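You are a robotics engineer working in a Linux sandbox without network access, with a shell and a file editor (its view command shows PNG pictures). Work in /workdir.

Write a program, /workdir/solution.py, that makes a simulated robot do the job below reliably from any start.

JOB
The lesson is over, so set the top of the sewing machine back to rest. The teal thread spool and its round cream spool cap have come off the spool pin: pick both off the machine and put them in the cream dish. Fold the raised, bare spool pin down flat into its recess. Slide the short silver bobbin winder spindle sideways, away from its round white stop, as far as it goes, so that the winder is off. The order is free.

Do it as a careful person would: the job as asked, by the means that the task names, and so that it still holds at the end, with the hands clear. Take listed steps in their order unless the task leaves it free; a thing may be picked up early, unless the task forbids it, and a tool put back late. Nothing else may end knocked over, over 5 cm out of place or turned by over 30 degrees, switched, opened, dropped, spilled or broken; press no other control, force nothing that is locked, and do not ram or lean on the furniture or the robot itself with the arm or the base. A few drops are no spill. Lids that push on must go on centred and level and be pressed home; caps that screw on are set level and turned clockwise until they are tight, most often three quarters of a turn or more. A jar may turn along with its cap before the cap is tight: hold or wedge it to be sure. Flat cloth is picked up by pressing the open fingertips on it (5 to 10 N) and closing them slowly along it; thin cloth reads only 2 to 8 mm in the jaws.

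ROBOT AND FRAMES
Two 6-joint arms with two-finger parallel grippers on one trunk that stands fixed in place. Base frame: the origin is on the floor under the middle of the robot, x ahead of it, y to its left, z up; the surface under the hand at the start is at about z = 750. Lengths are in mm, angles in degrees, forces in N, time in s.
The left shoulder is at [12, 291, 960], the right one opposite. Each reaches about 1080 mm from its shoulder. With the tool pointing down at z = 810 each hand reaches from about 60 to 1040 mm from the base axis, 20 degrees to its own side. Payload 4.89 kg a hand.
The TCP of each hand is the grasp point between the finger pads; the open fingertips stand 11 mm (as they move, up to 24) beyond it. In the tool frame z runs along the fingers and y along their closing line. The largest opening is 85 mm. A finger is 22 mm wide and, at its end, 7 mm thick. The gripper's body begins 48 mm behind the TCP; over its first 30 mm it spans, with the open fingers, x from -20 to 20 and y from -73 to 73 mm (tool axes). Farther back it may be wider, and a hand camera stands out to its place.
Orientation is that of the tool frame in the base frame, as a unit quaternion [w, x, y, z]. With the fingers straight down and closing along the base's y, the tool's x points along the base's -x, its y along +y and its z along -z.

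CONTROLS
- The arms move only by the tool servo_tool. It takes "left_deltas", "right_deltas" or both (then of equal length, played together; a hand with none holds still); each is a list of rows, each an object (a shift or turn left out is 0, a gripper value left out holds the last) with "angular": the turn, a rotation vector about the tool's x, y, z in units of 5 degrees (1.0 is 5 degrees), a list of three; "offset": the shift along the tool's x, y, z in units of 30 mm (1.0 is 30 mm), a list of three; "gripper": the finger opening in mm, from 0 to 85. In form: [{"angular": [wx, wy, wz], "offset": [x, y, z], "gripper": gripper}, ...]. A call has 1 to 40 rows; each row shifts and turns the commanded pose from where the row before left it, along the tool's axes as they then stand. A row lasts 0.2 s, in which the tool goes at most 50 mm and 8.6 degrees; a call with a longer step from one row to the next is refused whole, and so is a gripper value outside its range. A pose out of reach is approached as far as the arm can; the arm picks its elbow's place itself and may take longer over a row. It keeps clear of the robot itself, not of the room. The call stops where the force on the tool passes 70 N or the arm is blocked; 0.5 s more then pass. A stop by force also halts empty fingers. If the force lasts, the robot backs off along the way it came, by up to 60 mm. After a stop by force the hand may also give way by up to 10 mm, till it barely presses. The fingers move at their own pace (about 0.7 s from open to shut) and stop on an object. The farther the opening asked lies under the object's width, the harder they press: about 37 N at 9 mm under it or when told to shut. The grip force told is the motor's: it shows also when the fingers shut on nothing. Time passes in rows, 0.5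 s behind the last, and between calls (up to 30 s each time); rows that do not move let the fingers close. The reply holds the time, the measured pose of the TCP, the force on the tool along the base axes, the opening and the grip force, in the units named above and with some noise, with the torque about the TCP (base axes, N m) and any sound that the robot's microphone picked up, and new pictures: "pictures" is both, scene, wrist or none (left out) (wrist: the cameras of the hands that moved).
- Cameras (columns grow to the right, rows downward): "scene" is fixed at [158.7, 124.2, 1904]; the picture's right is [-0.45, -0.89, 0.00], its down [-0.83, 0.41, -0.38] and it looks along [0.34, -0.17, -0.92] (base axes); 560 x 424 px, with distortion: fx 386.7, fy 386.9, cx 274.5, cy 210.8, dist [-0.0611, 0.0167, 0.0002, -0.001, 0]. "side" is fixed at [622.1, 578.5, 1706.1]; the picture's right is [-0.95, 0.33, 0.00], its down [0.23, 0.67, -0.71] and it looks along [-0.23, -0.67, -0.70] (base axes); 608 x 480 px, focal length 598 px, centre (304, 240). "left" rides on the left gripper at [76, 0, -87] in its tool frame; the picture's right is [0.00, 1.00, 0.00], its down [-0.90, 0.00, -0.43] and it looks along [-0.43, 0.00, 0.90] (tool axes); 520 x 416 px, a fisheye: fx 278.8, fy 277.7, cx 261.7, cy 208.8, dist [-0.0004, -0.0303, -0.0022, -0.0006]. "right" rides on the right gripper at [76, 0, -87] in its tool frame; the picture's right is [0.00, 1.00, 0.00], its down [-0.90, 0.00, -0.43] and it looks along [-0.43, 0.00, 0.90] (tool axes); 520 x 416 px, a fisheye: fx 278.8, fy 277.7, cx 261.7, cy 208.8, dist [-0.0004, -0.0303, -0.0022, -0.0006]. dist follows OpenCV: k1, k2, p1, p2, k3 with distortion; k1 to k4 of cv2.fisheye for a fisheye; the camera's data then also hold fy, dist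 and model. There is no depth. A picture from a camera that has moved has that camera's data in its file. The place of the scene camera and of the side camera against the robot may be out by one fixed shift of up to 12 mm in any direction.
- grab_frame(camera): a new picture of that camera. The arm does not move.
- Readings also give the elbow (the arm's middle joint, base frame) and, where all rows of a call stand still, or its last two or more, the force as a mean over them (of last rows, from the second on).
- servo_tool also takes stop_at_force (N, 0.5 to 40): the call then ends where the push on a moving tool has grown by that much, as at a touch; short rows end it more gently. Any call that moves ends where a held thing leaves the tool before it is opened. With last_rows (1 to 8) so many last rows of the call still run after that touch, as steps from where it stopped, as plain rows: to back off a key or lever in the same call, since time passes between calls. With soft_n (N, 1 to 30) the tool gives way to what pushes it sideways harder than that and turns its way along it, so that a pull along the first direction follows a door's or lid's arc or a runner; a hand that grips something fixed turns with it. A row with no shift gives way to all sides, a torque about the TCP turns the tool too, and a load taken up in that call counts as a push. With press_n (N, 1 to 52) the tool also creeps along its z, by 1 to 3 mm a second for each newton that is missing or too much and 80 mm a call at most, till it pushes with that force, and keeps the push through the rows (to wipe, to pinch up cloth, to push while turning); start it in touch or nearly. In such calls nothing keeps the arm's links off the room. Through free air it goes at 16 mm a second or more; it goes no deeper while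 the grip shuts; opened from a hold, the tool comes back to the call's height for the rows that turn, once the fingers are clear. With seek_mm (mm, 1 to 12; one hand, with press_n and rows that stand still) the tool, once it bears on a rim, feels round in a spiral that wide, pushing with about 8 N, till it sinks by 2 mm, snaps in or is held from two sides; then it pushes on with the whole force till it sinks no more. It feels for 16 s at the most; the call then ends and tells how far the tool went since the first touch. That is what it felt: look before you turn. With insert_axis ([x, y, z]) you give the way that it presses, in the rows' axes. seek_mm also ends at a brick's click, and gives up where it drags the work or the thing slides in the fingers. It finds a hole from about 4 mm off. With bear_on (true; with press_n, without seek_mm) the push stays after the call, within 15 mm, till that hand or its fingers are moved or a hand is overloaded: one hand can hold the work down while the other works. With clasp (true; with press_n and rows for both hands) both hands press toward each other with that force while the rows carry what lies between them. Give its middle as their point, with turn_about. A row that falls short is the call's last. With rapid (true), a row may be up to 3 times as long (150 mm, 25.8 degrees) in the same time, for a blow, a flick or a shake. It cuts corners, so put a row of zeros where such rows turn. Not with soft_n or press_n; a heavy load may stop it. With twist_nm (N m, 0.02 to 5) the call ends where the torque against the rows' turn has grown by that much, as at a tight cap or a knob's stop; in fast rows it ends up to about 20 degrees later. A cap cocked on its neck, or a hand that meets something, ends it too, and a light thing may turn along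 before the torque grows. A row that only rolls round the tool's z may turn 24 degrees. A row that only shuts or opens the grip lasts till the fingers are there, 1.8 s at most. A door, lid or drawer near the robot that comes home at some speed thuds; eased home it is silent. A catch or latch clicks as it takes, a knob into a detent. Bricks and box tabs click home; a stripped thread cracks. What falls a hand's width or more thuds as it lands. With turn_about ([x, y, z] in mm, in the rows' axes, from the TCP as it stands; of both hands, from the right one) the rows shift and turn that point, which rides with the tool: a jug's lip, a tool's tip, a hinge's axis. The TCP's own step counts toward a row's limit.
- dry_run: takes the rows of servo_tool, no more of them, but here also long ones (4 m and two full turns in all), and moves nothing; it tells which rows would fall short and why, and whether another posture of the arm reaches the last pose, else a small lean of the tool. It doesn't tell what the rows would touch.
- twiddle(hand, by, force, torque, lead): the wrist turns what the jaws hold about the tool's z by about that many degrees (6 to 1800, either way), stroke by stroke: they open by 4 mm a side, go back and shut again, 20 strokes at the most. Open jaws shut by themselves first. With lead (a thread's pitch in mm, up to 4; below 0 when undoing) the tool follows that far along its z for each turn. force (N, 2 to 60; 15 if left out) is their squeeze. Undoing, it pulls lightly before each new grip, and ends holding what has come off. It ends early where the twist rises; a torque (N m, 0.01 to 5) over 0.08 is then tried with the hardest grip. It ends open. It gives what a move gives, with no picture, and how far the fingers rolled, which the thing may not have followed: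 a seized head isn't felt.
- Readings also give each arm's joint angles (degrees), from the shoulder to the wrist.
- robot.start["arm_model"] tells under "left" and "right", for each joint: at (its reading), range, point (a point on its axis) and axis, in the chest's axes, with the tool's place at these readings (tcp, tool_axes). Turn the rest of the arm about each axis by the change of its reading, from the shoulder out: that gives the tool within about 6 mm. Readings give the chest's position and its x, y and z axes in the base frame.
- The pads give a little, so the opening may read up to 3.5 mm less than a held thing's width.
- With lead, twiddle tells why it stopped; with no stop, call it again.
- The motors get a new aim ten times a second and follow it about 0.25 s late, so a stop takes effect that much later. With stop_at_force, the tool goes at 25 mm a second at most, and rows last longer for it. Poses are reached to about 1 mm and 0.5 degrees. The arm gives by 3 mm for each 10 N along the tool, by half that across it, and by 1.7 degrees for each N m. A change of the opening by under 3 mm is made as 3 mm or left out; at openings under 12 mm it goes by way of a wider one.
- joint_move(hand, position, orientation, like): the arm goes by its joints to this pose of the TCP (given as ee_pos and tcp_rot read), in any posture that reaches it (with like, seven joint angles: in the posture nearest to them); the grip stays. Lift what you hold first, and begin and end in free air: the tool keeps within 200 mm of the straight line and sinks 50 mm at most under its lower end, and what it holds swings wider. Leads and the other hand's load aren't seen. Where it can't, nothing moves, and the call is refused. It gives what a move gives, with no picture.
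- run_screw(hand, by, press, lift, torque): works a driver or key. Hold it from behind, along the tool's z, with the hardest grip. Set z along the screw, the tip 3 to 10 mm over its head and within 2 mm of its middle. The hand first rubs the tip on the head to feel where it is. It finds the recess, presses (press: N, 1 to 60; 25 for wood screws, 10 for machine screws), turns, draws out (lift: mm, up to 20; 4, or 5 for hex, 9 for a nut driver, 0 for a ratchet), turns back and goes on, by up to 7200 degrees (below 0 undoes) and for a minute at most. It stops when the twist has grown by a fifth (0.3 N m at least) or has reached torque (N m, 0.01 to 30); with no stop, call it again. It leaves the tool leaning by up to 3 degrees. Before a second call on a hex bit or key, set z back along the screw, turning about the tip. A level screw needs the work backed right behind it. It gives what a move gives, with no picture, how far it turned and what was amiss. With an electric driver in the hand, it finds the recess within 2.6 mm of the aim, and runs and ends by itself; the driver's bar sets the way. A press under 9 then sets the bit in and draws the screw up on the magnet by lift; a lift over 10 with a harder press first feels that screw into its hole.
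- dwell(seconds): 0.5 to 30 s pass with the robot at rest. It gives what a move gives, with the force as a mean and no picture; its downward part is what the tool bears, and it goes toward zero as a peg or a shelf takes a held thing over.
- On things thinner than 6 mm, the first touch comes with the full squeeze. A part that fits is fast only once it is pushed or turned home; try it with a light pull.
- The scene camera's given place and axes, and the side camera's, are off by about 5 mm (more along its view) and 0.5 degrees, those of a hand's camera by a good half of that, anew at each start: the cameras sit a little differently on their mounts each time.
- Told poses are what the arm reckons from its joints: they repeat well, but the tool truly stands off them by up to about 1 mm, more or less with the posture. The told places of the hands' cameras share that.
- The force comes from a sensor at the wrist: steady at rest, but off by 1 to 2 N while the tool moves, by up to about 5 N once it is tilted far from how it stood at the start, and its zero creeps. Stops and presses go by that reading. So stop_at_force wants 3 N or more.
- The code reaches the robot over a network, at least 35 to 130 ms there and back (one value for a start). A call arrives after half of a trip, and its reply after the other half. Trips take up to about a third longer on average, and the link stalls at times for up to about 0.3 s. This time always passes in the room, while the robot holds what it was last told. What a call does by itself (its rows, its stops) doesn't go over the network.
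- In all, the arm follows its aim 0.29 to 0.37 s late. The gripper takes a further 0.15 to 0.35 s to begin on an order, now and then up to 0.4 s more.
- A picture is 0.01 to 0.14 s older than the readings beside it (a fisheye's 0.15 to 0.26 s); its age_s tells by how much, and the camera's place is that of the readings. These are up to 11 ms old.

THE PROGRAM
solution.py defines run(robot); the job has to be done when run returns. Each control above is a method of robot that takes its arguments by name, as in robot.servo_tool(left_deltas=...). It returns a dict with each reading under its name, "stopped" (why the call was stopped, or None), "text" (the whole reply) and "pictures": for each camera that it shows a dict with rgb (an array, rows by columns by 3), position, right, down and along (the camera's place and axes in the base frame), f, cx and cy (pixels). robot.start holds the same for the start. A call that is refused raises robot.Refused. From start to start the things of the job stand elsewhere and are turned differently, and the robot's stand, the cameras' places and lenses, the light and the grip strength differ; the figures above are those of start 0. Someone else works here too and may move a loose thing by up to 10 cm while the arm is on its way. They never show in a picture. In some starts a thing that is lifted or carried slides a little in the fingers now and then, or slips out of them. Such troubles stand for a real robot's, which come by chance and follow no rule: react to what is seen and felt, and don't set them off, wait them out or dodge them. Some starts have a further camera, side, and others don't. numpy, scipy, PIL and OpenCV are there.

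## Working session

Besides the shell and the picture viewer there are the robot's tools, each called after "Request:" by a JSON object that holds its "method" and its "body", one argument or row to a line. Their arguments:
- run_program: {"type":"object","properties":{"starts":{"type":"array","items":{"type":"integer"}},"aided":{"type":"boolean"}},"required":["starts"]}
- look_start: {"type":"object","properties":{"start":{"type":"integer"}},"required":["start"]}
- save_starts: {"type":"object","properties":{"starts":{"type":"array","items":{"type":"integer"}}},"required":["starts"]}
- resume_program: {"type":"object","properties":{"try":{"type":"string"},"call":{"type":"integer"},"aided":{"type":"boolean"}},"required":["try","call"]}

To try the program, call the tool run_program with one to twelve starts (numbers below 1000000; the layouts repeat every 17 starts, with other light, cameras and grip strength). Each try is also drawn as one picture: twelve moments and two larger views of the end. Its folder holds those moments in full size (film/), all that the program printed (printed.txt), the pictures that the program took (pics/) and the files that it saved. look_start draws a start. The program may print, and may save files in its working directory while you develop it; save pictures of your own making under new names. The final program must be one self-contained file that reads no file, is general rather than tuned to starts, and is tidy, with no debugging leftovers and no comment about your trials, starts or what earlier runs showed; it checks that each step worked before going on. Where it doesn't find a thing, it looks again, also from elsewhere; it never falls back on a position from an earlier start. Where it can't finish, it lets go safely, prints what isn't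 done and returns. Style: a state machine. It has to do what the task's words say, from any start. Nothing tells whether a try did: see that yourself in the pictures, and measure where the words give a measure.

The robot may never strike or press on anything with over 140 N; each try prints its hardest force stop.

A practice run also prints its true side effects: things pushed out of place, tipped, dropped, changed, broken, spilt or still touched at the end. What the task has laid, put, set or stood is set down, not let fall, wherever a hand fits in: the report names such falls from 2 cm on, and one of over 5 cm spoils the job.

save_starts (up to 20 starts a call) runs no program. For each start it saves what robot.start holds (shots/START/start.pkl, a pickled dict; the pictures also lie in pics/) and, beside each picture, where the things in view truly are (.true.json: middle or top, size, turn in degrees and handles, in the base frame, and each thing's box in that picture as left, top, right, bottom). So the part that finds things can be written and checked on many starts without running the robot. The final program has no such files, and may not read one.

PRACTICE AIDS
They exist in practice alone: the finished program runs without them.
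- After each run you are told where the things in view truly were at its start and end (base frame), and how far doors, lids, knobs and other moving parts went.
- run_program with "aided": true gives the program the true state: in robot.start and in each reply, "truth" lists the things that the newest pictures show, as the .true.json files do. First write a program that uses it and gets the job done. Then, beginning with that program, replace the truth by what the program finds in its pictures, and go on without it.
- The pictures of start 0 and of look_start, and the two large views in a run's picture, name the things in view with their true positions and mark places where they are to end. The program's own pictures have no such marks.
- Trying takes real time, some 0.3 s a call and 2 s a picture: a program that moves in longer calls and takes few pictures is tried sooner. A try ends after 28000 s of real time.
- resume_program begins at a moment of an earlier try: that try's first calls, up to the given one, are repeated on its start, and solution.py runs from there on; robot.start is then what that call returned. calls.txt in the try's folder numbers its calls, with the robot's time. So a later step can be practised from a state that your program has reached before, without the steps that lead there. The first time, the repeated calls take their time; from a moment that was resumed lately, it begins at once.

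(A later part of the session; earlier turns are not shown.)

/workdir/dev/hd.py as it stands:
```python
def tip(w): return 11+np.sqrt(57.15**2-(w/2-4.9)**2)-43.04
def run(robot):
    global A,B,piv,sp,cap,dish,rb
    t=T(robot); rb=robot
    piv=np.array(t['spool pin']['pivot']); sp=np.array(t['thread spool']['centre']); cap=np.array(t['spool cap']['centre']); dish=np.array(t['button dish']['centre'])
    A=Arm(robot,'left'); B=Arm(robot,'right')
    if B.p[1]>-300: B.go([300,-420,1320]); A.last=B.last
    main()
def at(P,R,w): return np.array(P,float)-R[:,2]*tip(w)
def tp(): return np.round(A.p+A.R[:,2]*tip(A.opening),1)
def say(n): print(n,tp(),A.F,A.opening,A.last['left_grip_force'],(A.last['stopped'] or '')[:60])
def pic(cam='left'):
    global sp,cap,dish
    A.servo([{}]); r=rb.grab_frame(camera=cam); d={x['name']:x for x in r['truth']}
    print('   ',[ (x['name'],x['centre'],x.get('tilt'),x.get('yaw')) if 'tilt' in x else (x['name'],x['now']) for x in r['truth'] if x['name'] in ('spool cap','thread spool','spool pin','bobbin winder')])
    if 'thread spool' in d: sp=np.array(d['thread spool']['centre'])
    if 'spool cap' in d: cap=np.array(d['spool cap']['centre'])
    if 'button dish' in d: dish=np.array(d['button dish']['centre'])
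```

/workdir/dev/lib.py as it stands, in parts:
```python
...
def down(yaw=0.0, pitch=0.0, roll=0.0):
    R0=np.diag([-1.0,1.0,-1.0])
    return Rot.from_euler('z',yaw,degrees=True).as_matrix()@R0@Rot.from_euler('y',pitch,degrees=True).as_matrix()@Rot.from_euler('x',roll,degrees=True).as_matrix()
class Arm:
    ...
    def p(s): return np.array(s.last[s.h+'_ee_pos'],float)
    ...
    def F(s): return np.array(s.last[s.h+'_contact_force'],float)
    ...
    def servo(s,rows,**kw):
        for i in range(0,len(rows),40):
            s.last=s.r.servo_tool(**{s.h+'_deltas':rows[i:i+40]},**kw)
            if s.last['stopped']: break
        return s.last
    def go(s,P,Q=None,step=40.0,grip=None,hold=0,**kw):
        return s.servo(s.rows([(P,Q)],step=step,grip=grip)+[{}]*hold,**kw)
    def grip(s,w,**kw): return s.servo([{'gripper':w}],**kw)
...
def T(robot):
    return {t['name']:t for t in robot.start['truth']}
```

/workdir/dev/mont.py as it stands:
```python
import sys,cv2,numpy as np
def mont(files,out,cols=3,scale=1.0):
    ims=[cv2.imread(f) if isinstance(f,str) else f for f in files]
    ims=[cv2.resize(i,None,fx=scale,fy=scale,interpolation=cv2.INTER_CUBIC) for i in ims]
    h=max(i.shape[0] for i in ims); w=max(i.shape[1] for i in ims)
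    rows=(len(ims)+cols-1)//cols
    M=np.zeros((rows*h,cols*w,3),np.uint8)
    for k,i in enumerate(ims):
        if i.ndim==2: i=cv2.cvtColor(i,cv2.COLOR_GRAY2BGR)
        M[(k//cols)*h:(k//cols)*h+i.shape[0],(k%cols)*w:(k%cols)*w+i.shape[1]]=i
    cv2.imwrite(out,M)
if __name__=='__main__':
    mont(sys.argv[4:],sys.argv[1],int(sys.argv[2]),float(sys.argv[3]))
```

Request:
{"method": "run_program", "body": {
  "starts": [0],
  "aided": true
}}

```text
start 0: the program ran to its end; ended at 113 s after 73 calls; force stops 0; side effects: none; picture: runs/010_start0/film.png
truly, at the start (base frame, mm): spool cap middle [628.0, 79.0, 1025.0], turned 90.0 degrees; button dish middle [394.0, 108.0, 767.0], turned 24.0 degrees; thread spool middle [626.0, 21.0, 1030.0], turned 180.0 degrees; spool pin middle [628.0, -5.0, 1080.0], turned to 80.0 degrees (shut 0.0, open 80.0); bobbin winder middle [594.0, -69.0, 1045.0], slid to 7.0 (shut 0.0, open 7.0); thread tension dial middle [558.0, 155.0, 1020.0], turned to 41.1 degrees (shut 0.0, open 110.0); winder spindle middle [594.0, -69.0, 1054.0], turned to 0.0 degrees (shut 0.0, open 360.0); stitch width dial middle [559.0, -42.0, 1020.0], turned to -0.0 degrees (shut 0.0, open 88.0); needle position dial middle [558.0, 68.0, 1020.0], turned to 24.0 degrees (shut 0.0, open 48.0); stitch length dial middle [531.0, -40.0, 984.0], turned to 100.0 degrees (shut 0.0, open 200.0); carrying handle middle [641.0, 58.0, 1040.0], turned to -0.0 degrees (shut 0.0, open 90.0); handwheel middle [604.0, -153.0, 987.0], turned to -0.0 degrees (shut 0.0, open 360.0); stitch selector dial middle [531.0, -71.0, 904.0], turned to 60.0 degrees (shut 0.0, open 180.0); reverse lever middle [532.0, -23.0, 910.0], slid to -0.0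 (shut 0.0, open 20.0)
truly, at the end (base frame, mm): spool cap middle [628.0, 79.0, 1025.0], turned 90.0 degrees; button dish middle [394.0, 108.0, 767.0], turned 24.0 degrees; thread spool middle [626.0, 21.0, 1031.0], turned 180.0 degrees; spool pin middle [628.0, -5.0, 1080.0], turned to 79.9 degrees (shut 0.0, open 80.0); bobbin winder middle [594.0, -69.0, 1045.0], slid to 7.0 (shut 0.0, open 7.0); carrying handle middle [641.0, 58.0, 1043.0], turned to 4.2 degrees (shut 0.0, open 90.0); winder spindle middle [594.0, -69.0, 1054.0], turned to 0.0 degrees (shut 0.0, open 360.0); needle position dial middle [558.0, 68.0, 1020.0], turned to 24.0 degrees (shut 0.0, open 48.0); thread tension dial middle [558.0, 155.0, 1020.0], turned to 41.1 degrees (shut 0.0, open 110.0); stitch width dial middle [559.0, -42.0, 1020.0], turned to -0.0 degrees (shut 0.0, open 88.0); stitch length dial middle [531.0, -40.0, 984.0], turned to 100.0 degrees (shut 0.0, open 200.0); handwheel middle [604.0, -153.0, 987.0], turned to 0.0 degrees (shut 0.0, open 360.0); sewing machine middle [600.0, 50.0, 902.0], turned -90.0 degrees; reverse lever middle [532.0, -23.0, 910.0], slid to -0.0 (shut 0.0, open 20.0); stitch selector dial middle [531.0, -71.0, 904.0], turned to 60.0 degrees (shut 0.0, open 180.0); presser foot middle [600.0, 191.0, 855.0], slid to 8.0 (shut 0.0, open 9.0)
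truly, parts that move: spool pin turns from 0 (shut) to 80 (open) degrees: 80 at the start, 79.9 to 80 on the way, 79.9 at the end; bobbin winder slides from 0 (shut) to 7 (open) mm: 7 at the start, 7 to 7 on the way, 7 at the end; thread tension dial turns from 0 (shut) to 110 (open) degrees: 41.1 at the start, 41.1 to 41.1 on the way, 41.1 at the end; winder spindle turns from 0 (shut) to 360 (open) degrees: 0 at the start, 0 to 0 on the way, 0 at the end; stitch width dial turns from 0 (shut) to 88 (open) degrees: -0 at the start, -0 to -0 on the way, -0 at the end; needle position dial turns from 0 (shut) to 48 (open) degrees: 24 at the start, 24 to 24 on the way, 24 at the end; stitch length dial turns from 0 (shut) to 200 (open) degrees: 100 at the start, 100 to 100 on the way, 100 at the end; carrying handle turns from 0 (shut) to 90 (open) degrees: -0 at the start, -0 to 4.2 on the way, 4.2 at the end
thick extent 41.8 depth 29.9 56.2 True
thick extent 42.5 depth 35.7 56.2 True
thick extent 44.0 depth 38.3 56.6 True
thick extent 49.0 depth 41.1 56.6 True
thick extent 55.1 depth 44.1 56.6 True
thick extent 58.7 depth 47.8 56.2 True
thick extent 60.3 depth 51.3 56.2 True
thick extent 60.3 depth 55.1 56.2 True
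thick extent 61.8 depth 60.9 56.6 True
thick extent 62.8 depth 69.4 56.6 True
thick extent 64.7 depth 79.8 56.6 True
thick extent 66.5 depth 90.0 56.6 True
thick extent 67.4 depth 99.2 56.6 True
thick extent 67.8 depth 109.6 56.6 True
wide extent 11.3 depth 29.8 56.6 True
wide extent 12.8 depth 38.6 56.6 True
wide extent 13.6 depth 41.7 56.6 True
wide extent 13.1 depth 45.8 56.6 True
wide extent 13.6 depth 52.3 56.6 True
wide extent 16.0 depth 59.9 56.6 True
wide extent 17.6 depth 69.4 56.6 True
wide extent 18.3 depth 77.6 56.6 True
```

```bash
cd /workdir; cat > dev/e10.py <<'E'
def main():
    X,Y=piv[0],piv[1]
    R=down(-90,-20); w=18
    A.go(at([sp[0],sp[1]+40,1150],R,w),R,grip=w); pic()
    A.go(at([sp[0],sp[1]+0,1054],R,w),R); 
    A.go(at([sp[0],sp[1]-5,1035],R,w),R,step=1.5,stop_at_force=3); say('on spool')
    A.go(A.p+[0,0,-1.6],R); say('press')
    A.servo([{'offset':list(R.T@np.array([-8,26,0])/30/10)}]*10); say('drag')
    A.go(A.p+[0,30,100],R); pic()
    R=down(0,-25); w=57
    G=at([X-6,sp[1],1034],R,w)
    A.go(G-R[:,2]*130,R,grip=w); pic(); A.go(G-R[:,2]*25,R); say('near'); pic()
    A.go(G,R,step=2,stop_at_force=4); say('down'); pic()
    A.go(A.p-R[:,2]*1.8,R)
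    A.grip(42); say('grip'); pic()
    A.go(A.p-R[:,2]*110,R,step=15); say('lift'); pic()
    R=down(0,0)
    D=at([dish[0]-20,dish[1],770],R,48)
    A.go([D[0],D[1],A.p[2]],R); A.go(D+[0,0,120],R); pic(); D=at([dish[0]-20,dish[1],770],R,48); A.go(D+[0,0,35],R)
    A.go(D+[0,0,-15],R,step=3,stop_at_force=4); say('set'); pic()
    A.grip(56); A.go(A.p+[0,0,100],R); pic()
    A.go([A.p[0],A.p[1],1170],R,grip=0); w=0
    A.go(at([X,Y+100,1140],R,w),R); pic()
    A.go(at([cap[0],cap[1]-4,1038],R,w),R)
    A.go(at([cap[0],cap[1]-4,1025],R,w),R,step=1.5,stop_at_force=3); say('on cap')
    A.go(A.p+[0,0,-1.6],R); say('press')
    A.servo([{'offset':list(R.T@np.array([-2,-22,0])/30/8)}]*8); say('drag')
    A.go(A.p+[0,10,70],R); pic()
    R=down(0,-20); w=54
    G=at([cap[0],cap[1],1023.5],R,w)
    A.go(G-R[:,2]*100,R,grip=w); A.go(G-R[:,2]*28,R); say('near')
    A.go(G,R,step=2,stop_at_force=4); say('down'); pic()
    A.go(A.p-R[:,2]*1.2,R)
    A.grip(37); say('grip'); pic()
    A.go(A.p-R[:,2]*110,R,step=15); say('lift'); pic()
    D=at([dish[0]+16,dish[1],760],R,43)
    A.go([D[0],D[1],A.p[2]],R); A.go(D+[0,0,120],R); pic(); D=at([dish[0]+16,dish[1],760],R,43); A.go(D+[0,0,35],R)
    A.go(D+[0,0,-15],R,step=3,stop_at_force=4); say('set'); pic()
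    A.grip(50); A.go(A.p+[0,0,100],R); pic()
    # pin
    R=down(0,0); w=0
    A.go([A.p[0],A.p[1],1190],R,grip=0); A.go(at([X,Y-12,1150],R,w),R); pic()
    r=76
    def arc(a): 
        a=np.radians(a); return at([X,Y+r*np.cos(a)-3*np.sin(a)-6.5,1042+r*np.sin(a)+3*np.cos(a)],R,w)
    A.go(arc(90),R)
    for a in range(80,-1,-10):
        A.go(arc(a),R,step=4,stop_at_force=25,hold=1); say('arc %d'%a)
    A.go(A.p+[0,0,-5],R,step=1,stop_at_force=6); say('flat')
    A.go(A.p+[0,0,60],R); pic()
    # winder
    R=down(-90,-15); w=20
    S=np.array([X-34.3,Y-57,0])
    A.go(at(S+[0,20,1110],R,w),R,grip=w); pic()
    A.go(at(S+[0,0,1052],R,w),R,step=5,stop_at_force=5); say('at spindle'); pic()
    A.grip(0); say('grip')
    for i in range(10):
        A.servo([{'offset':list(R.T@np.array([0,1,0])/30)},{},{}]); say('slide')
        if abs(A.F[1])>25: break
    A.grip(20); say('open'); A.go(A.p+[0,0,60],R); pic()
    A.go([X,Y,1170],down(0,0),grip=85); pic()
E
cat dev/lib.py dev/hd.py dev/e10.py > solution.py
```

```text
(no output)
```

Request:
{"method": "run_program", "body": {
  "starts": [0],
  "aided": true
}}

```text
start 0: the program ran to its end; ended at 147 s after 116 calls; force stops 0; side effects: none; picture: runs/011_start0/film.png
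truly, at the start (base frame, mm): spool cap middle [628.0, 79.0, 1025.0], turned 90.0 degrees; button dish middle [394.0, 108.0, 767.0], turned 24.0 degrees; thread spool middle [626.0, 21.0, 1030.0], turned 180.0 degrees; spool pin middle [628.0, -5.0, 1080.0], turned to 80.0 degrees (shut 0.0, open 80.0); bobbin winder middle [594.0, -69.0, 1045.0], slid to 7.0 (shut 0.0, open 7.0); thread tension dial middle [558.0, 155.0, 1020.0], turned to 41.1 degrees (shut 0.0, open 110.0); winder spindle middle [594.0, -69.0, 1054.0], turned to 0.0 degrees (shut 0.0, open 360.0); stitch width dial middle [559.0, -42.0, 1020.0], turned to -0.0 degrees (shut 0.0, open 88.0); needle position dial middle [558.0, 68.0, 1020.0], turned to 24.0 degrees (shut 0.0, open 48.0); stitch length dial middle [531.0, -40.0, 984.0], turned to 100.0 degrees (shut 0.0, open 200.0); carrying handle middle [641.0, 58.0, 1040.0], turned to -0.0 degrees (shut 0.0, open 90.0); handwheel middle [604.0, -153.0, 987.0], turned to -0.0 degrees (shut 0.0, open 360.0); stitch selector dial middle [531.0, -71.0, 904.0], turned to 60.0 degrees (shut 0.0, open 180.0); reverse lever middle [532.0, -23.0, 910.0], slid to -0.0 (shut 0.0, open 20.0)
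truly, at the end (base frame, mm): spool cap middle [415.0, 107.0, 764.0], turned 91.0 degrees; button dish middle [393.0, 109.0, 767.0], turned 25.0 degrees; thread spool middle [381.0, 109.0, 770.0], turned 0.0 degrees; spool pin middle [629.0, 24.0, 1042.0], turned to -0.0 degrees (shut 0.0, open 80.0); bobbin winder middle [594.0, -66.0, 1045.0], slid to 0.0 (shut 0.0, open 7.0); winder spindle middle [594.0, -66.0, 1054.0], turned to 1.4 degrees (shut 0.0, open 360.0); carrying handle middle [642.0, 54.0, 1040.0], turned to -0.0 degrees (shut 0.0, open 90.0); stitch width dial middle [559.0, -46.0, 1020.0], turned to -0.0 degrees (shut 0.0, open 88.0); needle position dial middle [559.0, 65.0, 1020.0], turned to 24.0 degrees (shut 0.0, open 48.0); stitch length dial middle [531.0, -43.0, 984.0], turned to 100.0 degrees (shut 0.0, open 200.0); thread tension dial middle [559.0, 152.0, 1020.0], turned to 41.1 degrees (shut 0.0, open 110.0); handwheel middle [605.0, -156.0, 987.0], turned to -0.0 degrees (shut 0.0, open 360.0); thread take-up lever middle [542.0, 198.0, 1022.0], slid to 0.3 (shut 0.0, open 34.0); sewing machine middle [601.0, 47.0, 902.0], turned -90.0 degrees; reverse lever middle [533.0, -26.0, 910.0], slid to -0.0 (shut 0.0, open 20.0); stitch selector dial middle [531.0, -74.0, 904.0], turned to 60.0 degrees (shut 0.0, open 180.0)
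truly, parts that move: spool pin turns from 0 (shut) to 80 (open) degrees: 80 at the start, -0 to 80 on the way, -0 at the end; bobbin winder slides from 0 (shut) to 7 (open) mm: 7 at the start, 0 to 7 on the way, 0 at the end; thread tension dial turns from 0 (shut) to 110 (open) degrees: 41.1 at the start, 41.1 to 41.1 on the way, 41.1 at the end; winder spindle turns from 0 (shut) to 360 (open) degrees: 0 at the start, 0 to 1.5 on the way, 1.4 at the end; stitch width dial turns from 0 (shut) to 88 (open) degrees: -0 at the start, -0 to -0 on the way, -0 at the end; needle position dial turns from 0 (shut) to 48 (open) degrees: 24 at the start, 24 to 24 on the way, 24 at the end; stitch length dial turns from 0 (shut) to 200 (open) degrees: 100 at the start, 100 to 100 on the way, 100 at the end; carrying handle turns from 0 (shut) to 90 (open) degrees: -0 at the start, -0 to -0 on the way, -0 at the end
 790.0], 167, 89.0), ('thread spool', [409.0, 108.0, 770.0], 90, -1.0), ('spool pin', 80.0), ('bobbin winder', 7.0)]
    [('spool cap', [415.0, 107.0, 764.0], 180, 91.0), ('thread spool', [381.0, 109.0, 770.0], 90, 0.0), ('spool pin', 80.0), ('bobbin winder', 7.0)]
    [('spool cap', [415.0, 107.0, 764.0], 180, 91.0), ('thread spool', [381.0, 109.0, 770.0], 90, 0.0), ('spool pin', 80.0), ('bobbin winder', 7.0)]
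arc 80 [ 628.6  -10.5 1117.4] [ 2.4 -7.6 -1.2] 0.0 30.1 
arc 70 [ 627.7    4.4 1114.9] [ 1.1 -7.9 -1.2] 0.0 29.6 
arc 60 [ 627.4   16.3 1109.9] [-0.2 -8.1  0.5] 0.0 30.0 
arc 50 [ 627.5   28.1 1103.2] [-0.2 -7.9  1.4] 0.0 29.2 
arc 40 [ 627.7   38.5 1094. ] [-2.8 -7.2  3.4] 0.0 29.8 
arc 30 [ 627.7   45.9 1084.6] [-3.6 -5.4  6.1] 0.0 29.7 
arc 20 [ 628.1   53.4 1070.6] [-2.7 -3.1  7.3] 0.0 29.6 
arc 10 [ 628.4   57.2 1058.3] [-4.5  0.6  8.4] 0.0 30.1 
arc 0 [ 628.9   58.7 1045.2] [0.1 3.  8.5] 0.0 26.9 
flat [ 628.8   58.6 1043.8] [0.3 0.  1.3] 0.0 26.9 stopped in row 5 (left hand): the force on the tool changed 
    [('spool cap', [415.0, 107.0, 764.0], 180, 91.0), ('thread spool', [381.0, 109.0, 770.0], 90, 0.0), ('spool pin', -0.0), ('bobbin winder', 7.0)]
    [('spool cap', [415.0, 107.0, 764.0], 180, 91.0), ('thread spool', [381.0, 109.0, 770.0], 90, 0.0), ('spool pin', -0.0), ('bobbin winder', 7.0)]
at spindle [ 593.1  -69.1 1052.7] [0.2 0.  0.6] 19.9 0.0 
    [('spool cap', [415.0, 107.0, 764.0], 180, 91.0), ('thread spool', [381.0, 109.0, 770.0], 90, 0.0), ('spool pin', -0.0), ('bobbin winder', 7.0)]
grip [ 593.8  -69.  1052. ] [2.7 0.2 0.6] 5.9 35.0 
slide [ 593.8  -68.8 1052. ] [ 2.9 -3.   0.6] 5.9 35.1 
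slide [ 593.8  -68.6 1052. ] [ 3.1 -3.7  0.8] 5.9 35.1 
slide [ 594.   -66.8 1051.7] [ 2.5 -1.8  0.7] 5.9 35.7 
slide [ 593.9  -65.5 1052. ] [ 2.4 -1.   0.7] 5.9 35.4 
slide [ 594.1  -64.4 1052.1] [ 2.5 -1.1  1. ] 5.9 35.6 
slide [ 593.9  -62.5 1051.9] [2.4 1.9 0.6] 5.9 35.6 
slide [ 593.9  -62.1 1052.2] [3.8 0.1 0.3] 5.9 35.3 
slide [ 594.   -62.  1052.2] [ 3.5 -3.6  0.5] 5.9 35.6 
slide [ 594.   -62.1 1052.1] [ 2.7 -5.9  0.2] 5.9 35.6 
slide [ 593.9  -62.  1052.1] [ 4.8 -9.5  0.5] 5.9 35.2 
open [ 594.   -62.  1052.3] [ 0.4 -0.1  0.5] 19.9 0.0 
    [('spool cap', [415.0, 107.0, 764.0], 180, 91.0), ('thread spool', [381.0, 109.0, 770.0], 90, 0.0), ('spool pin', -0.0), ('bobbin winder', 0.0)]
    [('spool cap', [415.0, 107.0, 764.0], 180, 91.0), ('thread spool', [381.0, 109.0, 770.0], 90, 0.0), ('spool pin', -0.0), ('bobbin winder', 0.0)]
```

```bash
cd /workdir; d=$(ls -d runs/* | tail -1); cat $d/printed.txt | head -30;  python3 dev/mont.py dev/v.png 5 0.66 $(ls $d/pics/*left.png | tail -n +2)
```

```text
    [('spool cap', [628.0, 79.0, 1025.0], 180, 90.0), ('thread spool', [626.0, 21.0, 1030.0], 90, 180.0), ('spool pin', 80.0), ('bobbin winder', 7.0)]
on spool [ 625.9   17.  1041. ] [ 0.5 -0.1  1.1] 17.9 0.4 stopped in row 13 (left hand): the force on the tool changed
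press [ 625.8   17.1 1040.8] [-0.5 -0.1  4.5] 17.9 0.7 
drag [ 618.6   41.3 1041.6] [ 1.8 -3.7  5. ] 17.6 0.0 
    [('spool cap', [628.0, 81.0, 1025.0], 180, 88.0), ('thread spool', [621.0, 35.0, 1030.0], 90, -175.0), ('spool pin', 80.0), ('bobbin winder', 7.0)]
    [('spool cap', [628.0, 81.0, 1025.0], 180, 88.0), ('thread spool', [621.0, 35.0, 1030.0], 90, -175.0), ('spool pin', 80.0), ('bobbin winder', 7.0)]
near [ 611.6   35.  1057. ] [-0.8  1.1  0.1] 56.9 0.1 
    [('spool cap', [628.0, 81.0, 1025.0], 180, 88.0), ('thread spool', [621.0, 35.0, 1030.0], 90, -175.0), ('spool pin', 80.0), ('bobbin winder', 7.0)]
down [ 622.2   34.7 1034.5] [-1.   0.9  0.6] 56.9 0.0 
    [('spool cap', [630.0, 84.0, 1025.0], 180, 89.0), ('thread spool', [621.0, 35.0, 1030.0], 90, -175.0), ('spool pin', 80.0), ('bobbin winder', 7.0)]
grip [ 622.2   35.1 1035.2] [-0.8  1.3  0.1] 49.5 24.4 
    [('spool cap', [630.0, 84.0, 1025.0], 180, 89.0), ('thread spool', [621.0, 35.0, 1031.0], 90, -175.0), ('spool pin', 80.0), ('bobbin winder', 7.0)]
lift [ 575.6   35.  1134.5] [-0.6  0.9 -0.1] 48.0 21.4 
    [('spool cap', [630.0, 84.0, 1025.0], 180, 89.0), ('thread spool', [577.0, 35.0, 1130.0], 92, 175.0), ('spool pin', 80.0), ('bobbin winder', 7.0)]
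    [('spool cap', [630.0, 84.0, 1025.0], 180, 89.0), ('thread spool', [373.0, 109.0, 886.0], 92, 143.0), ('spool pin', 80.0), ('bobbin winder', 7.0)]
set [374.1 107.5 776.2] [0.1 0.  1.1] 48.0 21.0 stopped in row 12 (left hand): the force on the tool changed
    [('spool cap', [630.0, 84.0, 1025.0], 180, 89.0), ('thread spool', [374.0, 107.0, 772.0], 92, 133.0), ('spool pin', 80.0), ('bobbin winder', 7.0)]
    [('spool cap', [630.0, 84.0, 1025.0], 180, 89.0), ('thread spool', [409.0, 108.0, 770.0], 90, -1.0), ('spool pin', 80.0), ('bobbin winder', 7.0)]
    [('spool cap', [630.0, 84.0, 1025.0], 180, 89.0), ('thread spool', [409.0, 108.0, 770.0], 90, -1.0), ('spool pin', 80.0), ('bobbin winder', 7.0)]
on cap [ 630.2   79.4 1030.9] [0.  0.2 0.2] 0.0 21.1 stopped in row 9 (left hand): the force on the tool changed 
press [ 630.4   79.5 1030.6] [-0.7  1.   4.2] 0.0 27.0 
drag [ 629.6   62.3 1030.7] [ 2.4 14.1  6.2] 0.0 26.7 
    [('spool cap', [630.0, 66.0, 1025.0], 180, 89.0), ('thread spool', [409.0, 108.0, 770.0], 90, -1.0), ('spool pin', 80.0), ('bobbin winder', 7.0)]
near [ 620.4   65.5 1050.4] [-0.7  0.5  0.5] 53.8 0.1 
down [ 630.5   64.8 1023.3] [-0.7  1.5  0.1] 53.8 0.0 
    [('spool cap', [630.0, 66.0, 1025.0], 180, 89.0), ('thread spool', [409.0, 108.0, 770.0], 90, -1.0), ('spool pin', 80.0), ('bobbin winder', 7.0)]
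grip [ 630.    65.2 1022.8] [-0.5  0.9  0.1] 43.3 19.0 
    [('spool cap', [630.0, 65.0, 1025.0], 180, 89.0), ('thread spool', [409.0, 108.0, 770.0], 90, -1.0), ('spool pin', 80.0), ('bobbin winder', 7.0)]
lift [ 593.    65.3 1126.1] [ 0.   1.  -0.5] 43.3 18.9 
    [('spool cap', [595.0, 66.0, 1128.0], 167, 89.0), ('thread spool', [409.0, 108.0, 770.0], 90, -1.0), ('spool pin', 80.0), ('bobbin winder', 7.0)]
```

View /workdir/dev/v.png

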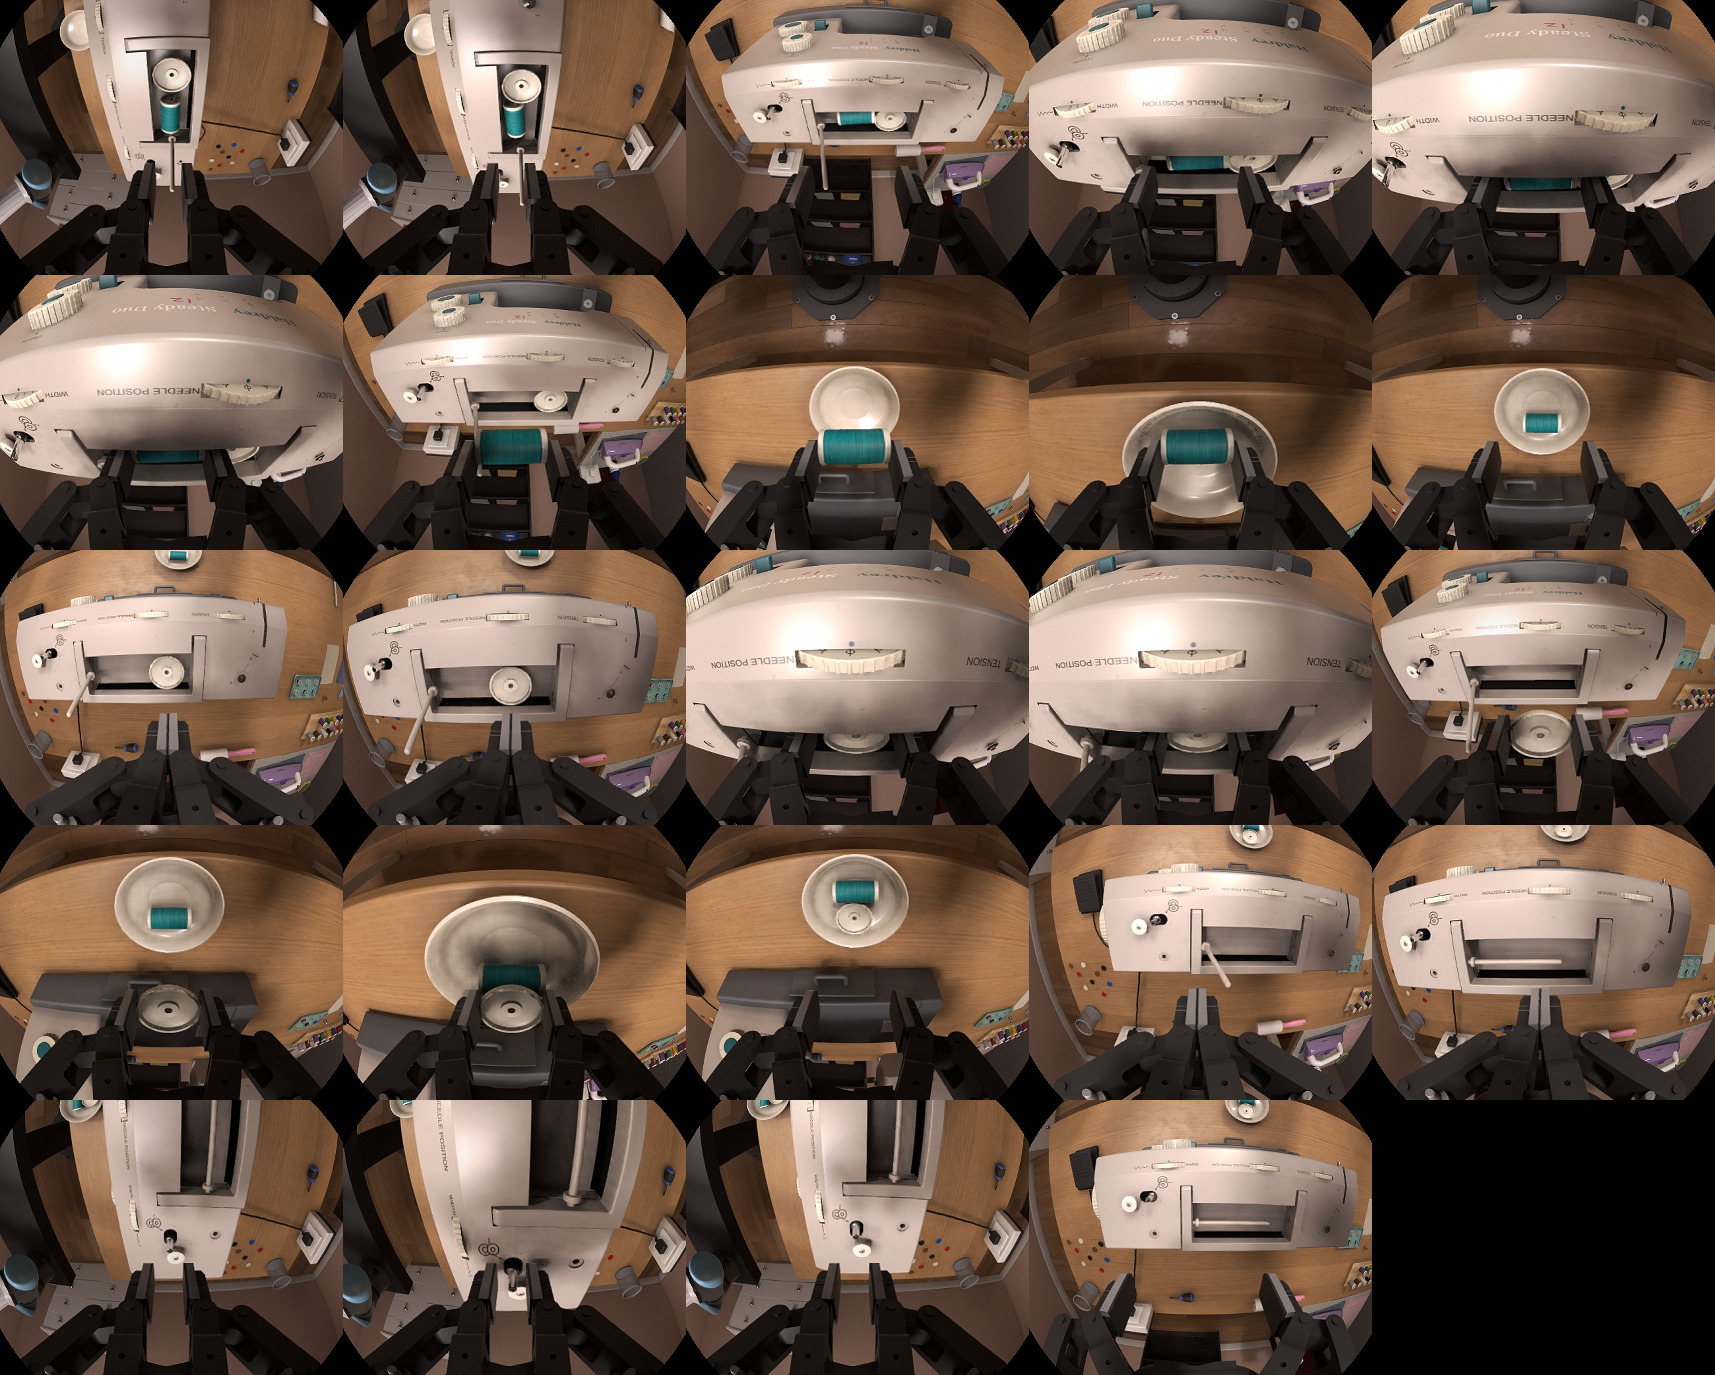

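```bash
cd /workdir; cat > dev/e11.py <<'E'
LOG=[]
def tip(w): return 11+np.sqrt(57.15**2-(w/2-4.9)**2)-43.04
def at(P,R,w): return np.array(P,float)-R[:,2]*tip(w)
def tp(): return np.round(A.p+A.R[:,2]*tip(A.opening),1)
def say(n): print(n,tp(),A.F,A.opening,A.last['left_grip_force'],(A.last['stopped'] or '')[:70])
K={}
def pic(label):
    A.servo([{}]); r=rb.grab_frame(camera='left')
    for x in r['truth']: K[x['name']]=x
    LOG.append((label,r['pictures']['left'],dict(K),[x['name'] for x in r['truth']],A.opening))
    print('  #',label,c('spool cap'),K['spool cap']['tilt'],c('thread spool'),c('button dish'),K['spool pin']['pivot'],K['spool pin']['now'],K.get('bobbin winder',{}).get('now'))
def c(n): return np.array(K[n]['centre'])
def run(robot):
    global A,rb
    rb=robot; K.update(T(robot))
    A=Arm(robot,'left'); B=Arm(robot,'right')
    B.go([300,-420,1320]); A.last=B.last
    try: main()
    finally: pickle.dump(LOG,open('log.pkl','wb'))
def drag(P,z,d):
    R=down(-90,-20); w=14
    P=np.array([P[0],P[1]-10,z+3.8])
    A.go(at(P+[0,3,10],R,w),R,grip=w)
    A.go(at(P+[0,0,-6],R,w),R,step=2,stop_at_force=3); say('on')
    A.go(A.p+[0,0,-1.5],R)
    A.servo([{'offset':list(R.T@np.array([d[0],d[1],0])/30/8)}]*8); say('drag')
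    A.go(A.p+[0,5,30],R)
def place(off,R,w,z):
    D=at([*(c('button dish')[:2]+off),z],R,w)
    A.go([D[0],D[1],A.p[2]],R); A.go(D+[0,0,170],R); pic('dish high')
    D=at([*(c('button dish')[:2]+off),z],R,w); A.go(D+[0,0,170],R); A.go(D+[0,0,60],R); pic('dish low')
    D=at([*(c('button dish')[:2]+off),z],R,w); A.go(D+[0,0,60],R); A.go(D+[0,0,25],R)
    A.go(D+[0,0,-15],R,step=3,stop_at_force=3); say('set'); pic('set')
    A.grip(w+7); A.go(A.p+[0,0,110],R,grip=w+7); pic('placed'); A.go([A.p[0],A.p[1],1170],R)
def main():
    A.go([590,70,1250],down()); pic('v0')
    X,Y,_=K['spool pin']['pivot']
    A.go([X-40,Y+60,1175],down(0,-25)); pic('v1')
    A.go([X,Y+60,1170],down(0,0)); pic('v2')
    A.go([X,Y+70,1170],down(-90,-10)); pic('v3')
    sp=c('thread spool')
    drag(sp,1040,[X-5-sp[0],Y+57-sp[1]])
    A.go([X-10,Y+75,1170],down(-90,-10)); A.go([X+10,Y+65,1165],down(0,0),grip=85); pic('well'); sp=c('thread spool')
    R=down(0,-25); w=57
    G=at([X-6,sp[1],1033],R,w)
    A.go(G-R[:,2]*120,R,grip=w); A.go(G-R[:,2]*25,R); pic('near spool')
    A.go(G,R,step=2,stop_at_force=3); say('down')
    A.go(A.p-R[:,2]*1.0,R)
    A.grip(42); say('grip')
    A.go(A.p-R[:,2]*80,R,step=15); say('lift'); pic('lifted spool')
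    place(np.array([-12,0]),down(),48,772)
    A.go([X+10,Y+65,1165],down(0,0),grip=85); pic('well')
    A.go([X,Y+100,1165],down(-90,-20)); cap=c('spool cap')
    drag([X-0.6,cap[1]],1030.7,[X-1-cap[0],Y+76-cap[1]])
    A.go([X-10,Y+85,1170],down(-90,-10)); A.go([X+10,Y+65,1165],down(0,0),grip=85); pic('well'); cap=c('spool cap')
    R=down(0,-20); w=55
    G=at([cap[0],cap[1],1022.5],R,w)
    A.go(G-R[:,2]*120,R,grip=w); A.go(G-R[:,2]*30,R); pic('near cap')
    A.go(G,R,step=2,stop_at_force=3); say('down')
    A.go(A.p-R[:,2]*0.8,R)
    A.grip(37); say('grip')
    A.go(A.p-R[:,2]*90,R,step=15); say('lift'); pic('lifted cap')
    s=(c('thread spool')-c('button dish'))[0]
    place(np.array([s+36 if s<0 else s-36,0]),down(0,-15),43,762)
    # pin
    R=down(0,0); w=0
    A.go([X+10,Y+65,1165],down(0,0),grip=85); pic('well'); X,Y,_=K['spool pin']['pivot']
    A.go(at([X,Y-12,1150],R,w),R,grip=0)
    r=80
    def arc(a): 
        a=np.radians(a); return at([X,Y+r*np.cos(a)-3*np.sin(a)-6.5,1042+r*np.sin(a)+3*np.cos(a)],R,w)
    A.go(arc(90),R)
    for a in range(80,-1,-16):
        A.go(arc(a),R,step=4,stop_at_force=30); say('arc %d'%a)
    A.go(A.p+[0,0,-5],R,step=1,stop_at_force=8); say('flat')
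    A.go(A.p+[0,0,40],R); A.go([X+10,Y+10,1130],down(0,0),grip=85); pic('pin done'); X,Y,_=K['spool pin']['pivot']
    R=down(-90,-15); w=20
    S=np.array([X-34.3,Y-57,0])
    A.go(at(S+[0,0,1100],R,w),R,grip=w); pic('winder')
    A.go(at(S+[0,0,1065],R,w),R); A.go(at(S+[0,0,1052],R,w),R,step=5,stop_at_force=5); say('at spindle')
    A.grip(0); say('grip')
    for i in range(8):
        A.servo([{'offset':list(R.T@np.array([0,1.5,0])/30)}]); say('slide')
        if abs(A.F[1])>12: break
    A.grip(20); say('open'); A.go(A.p+[0,0,50],R); pic('winder done')
    A.go([X-20,Y-30,1120],down(0,-5),grip=85); pic('end')
E
cat dev/lib.py dev/e11.py > solution.py
```

```text
(no output)
```

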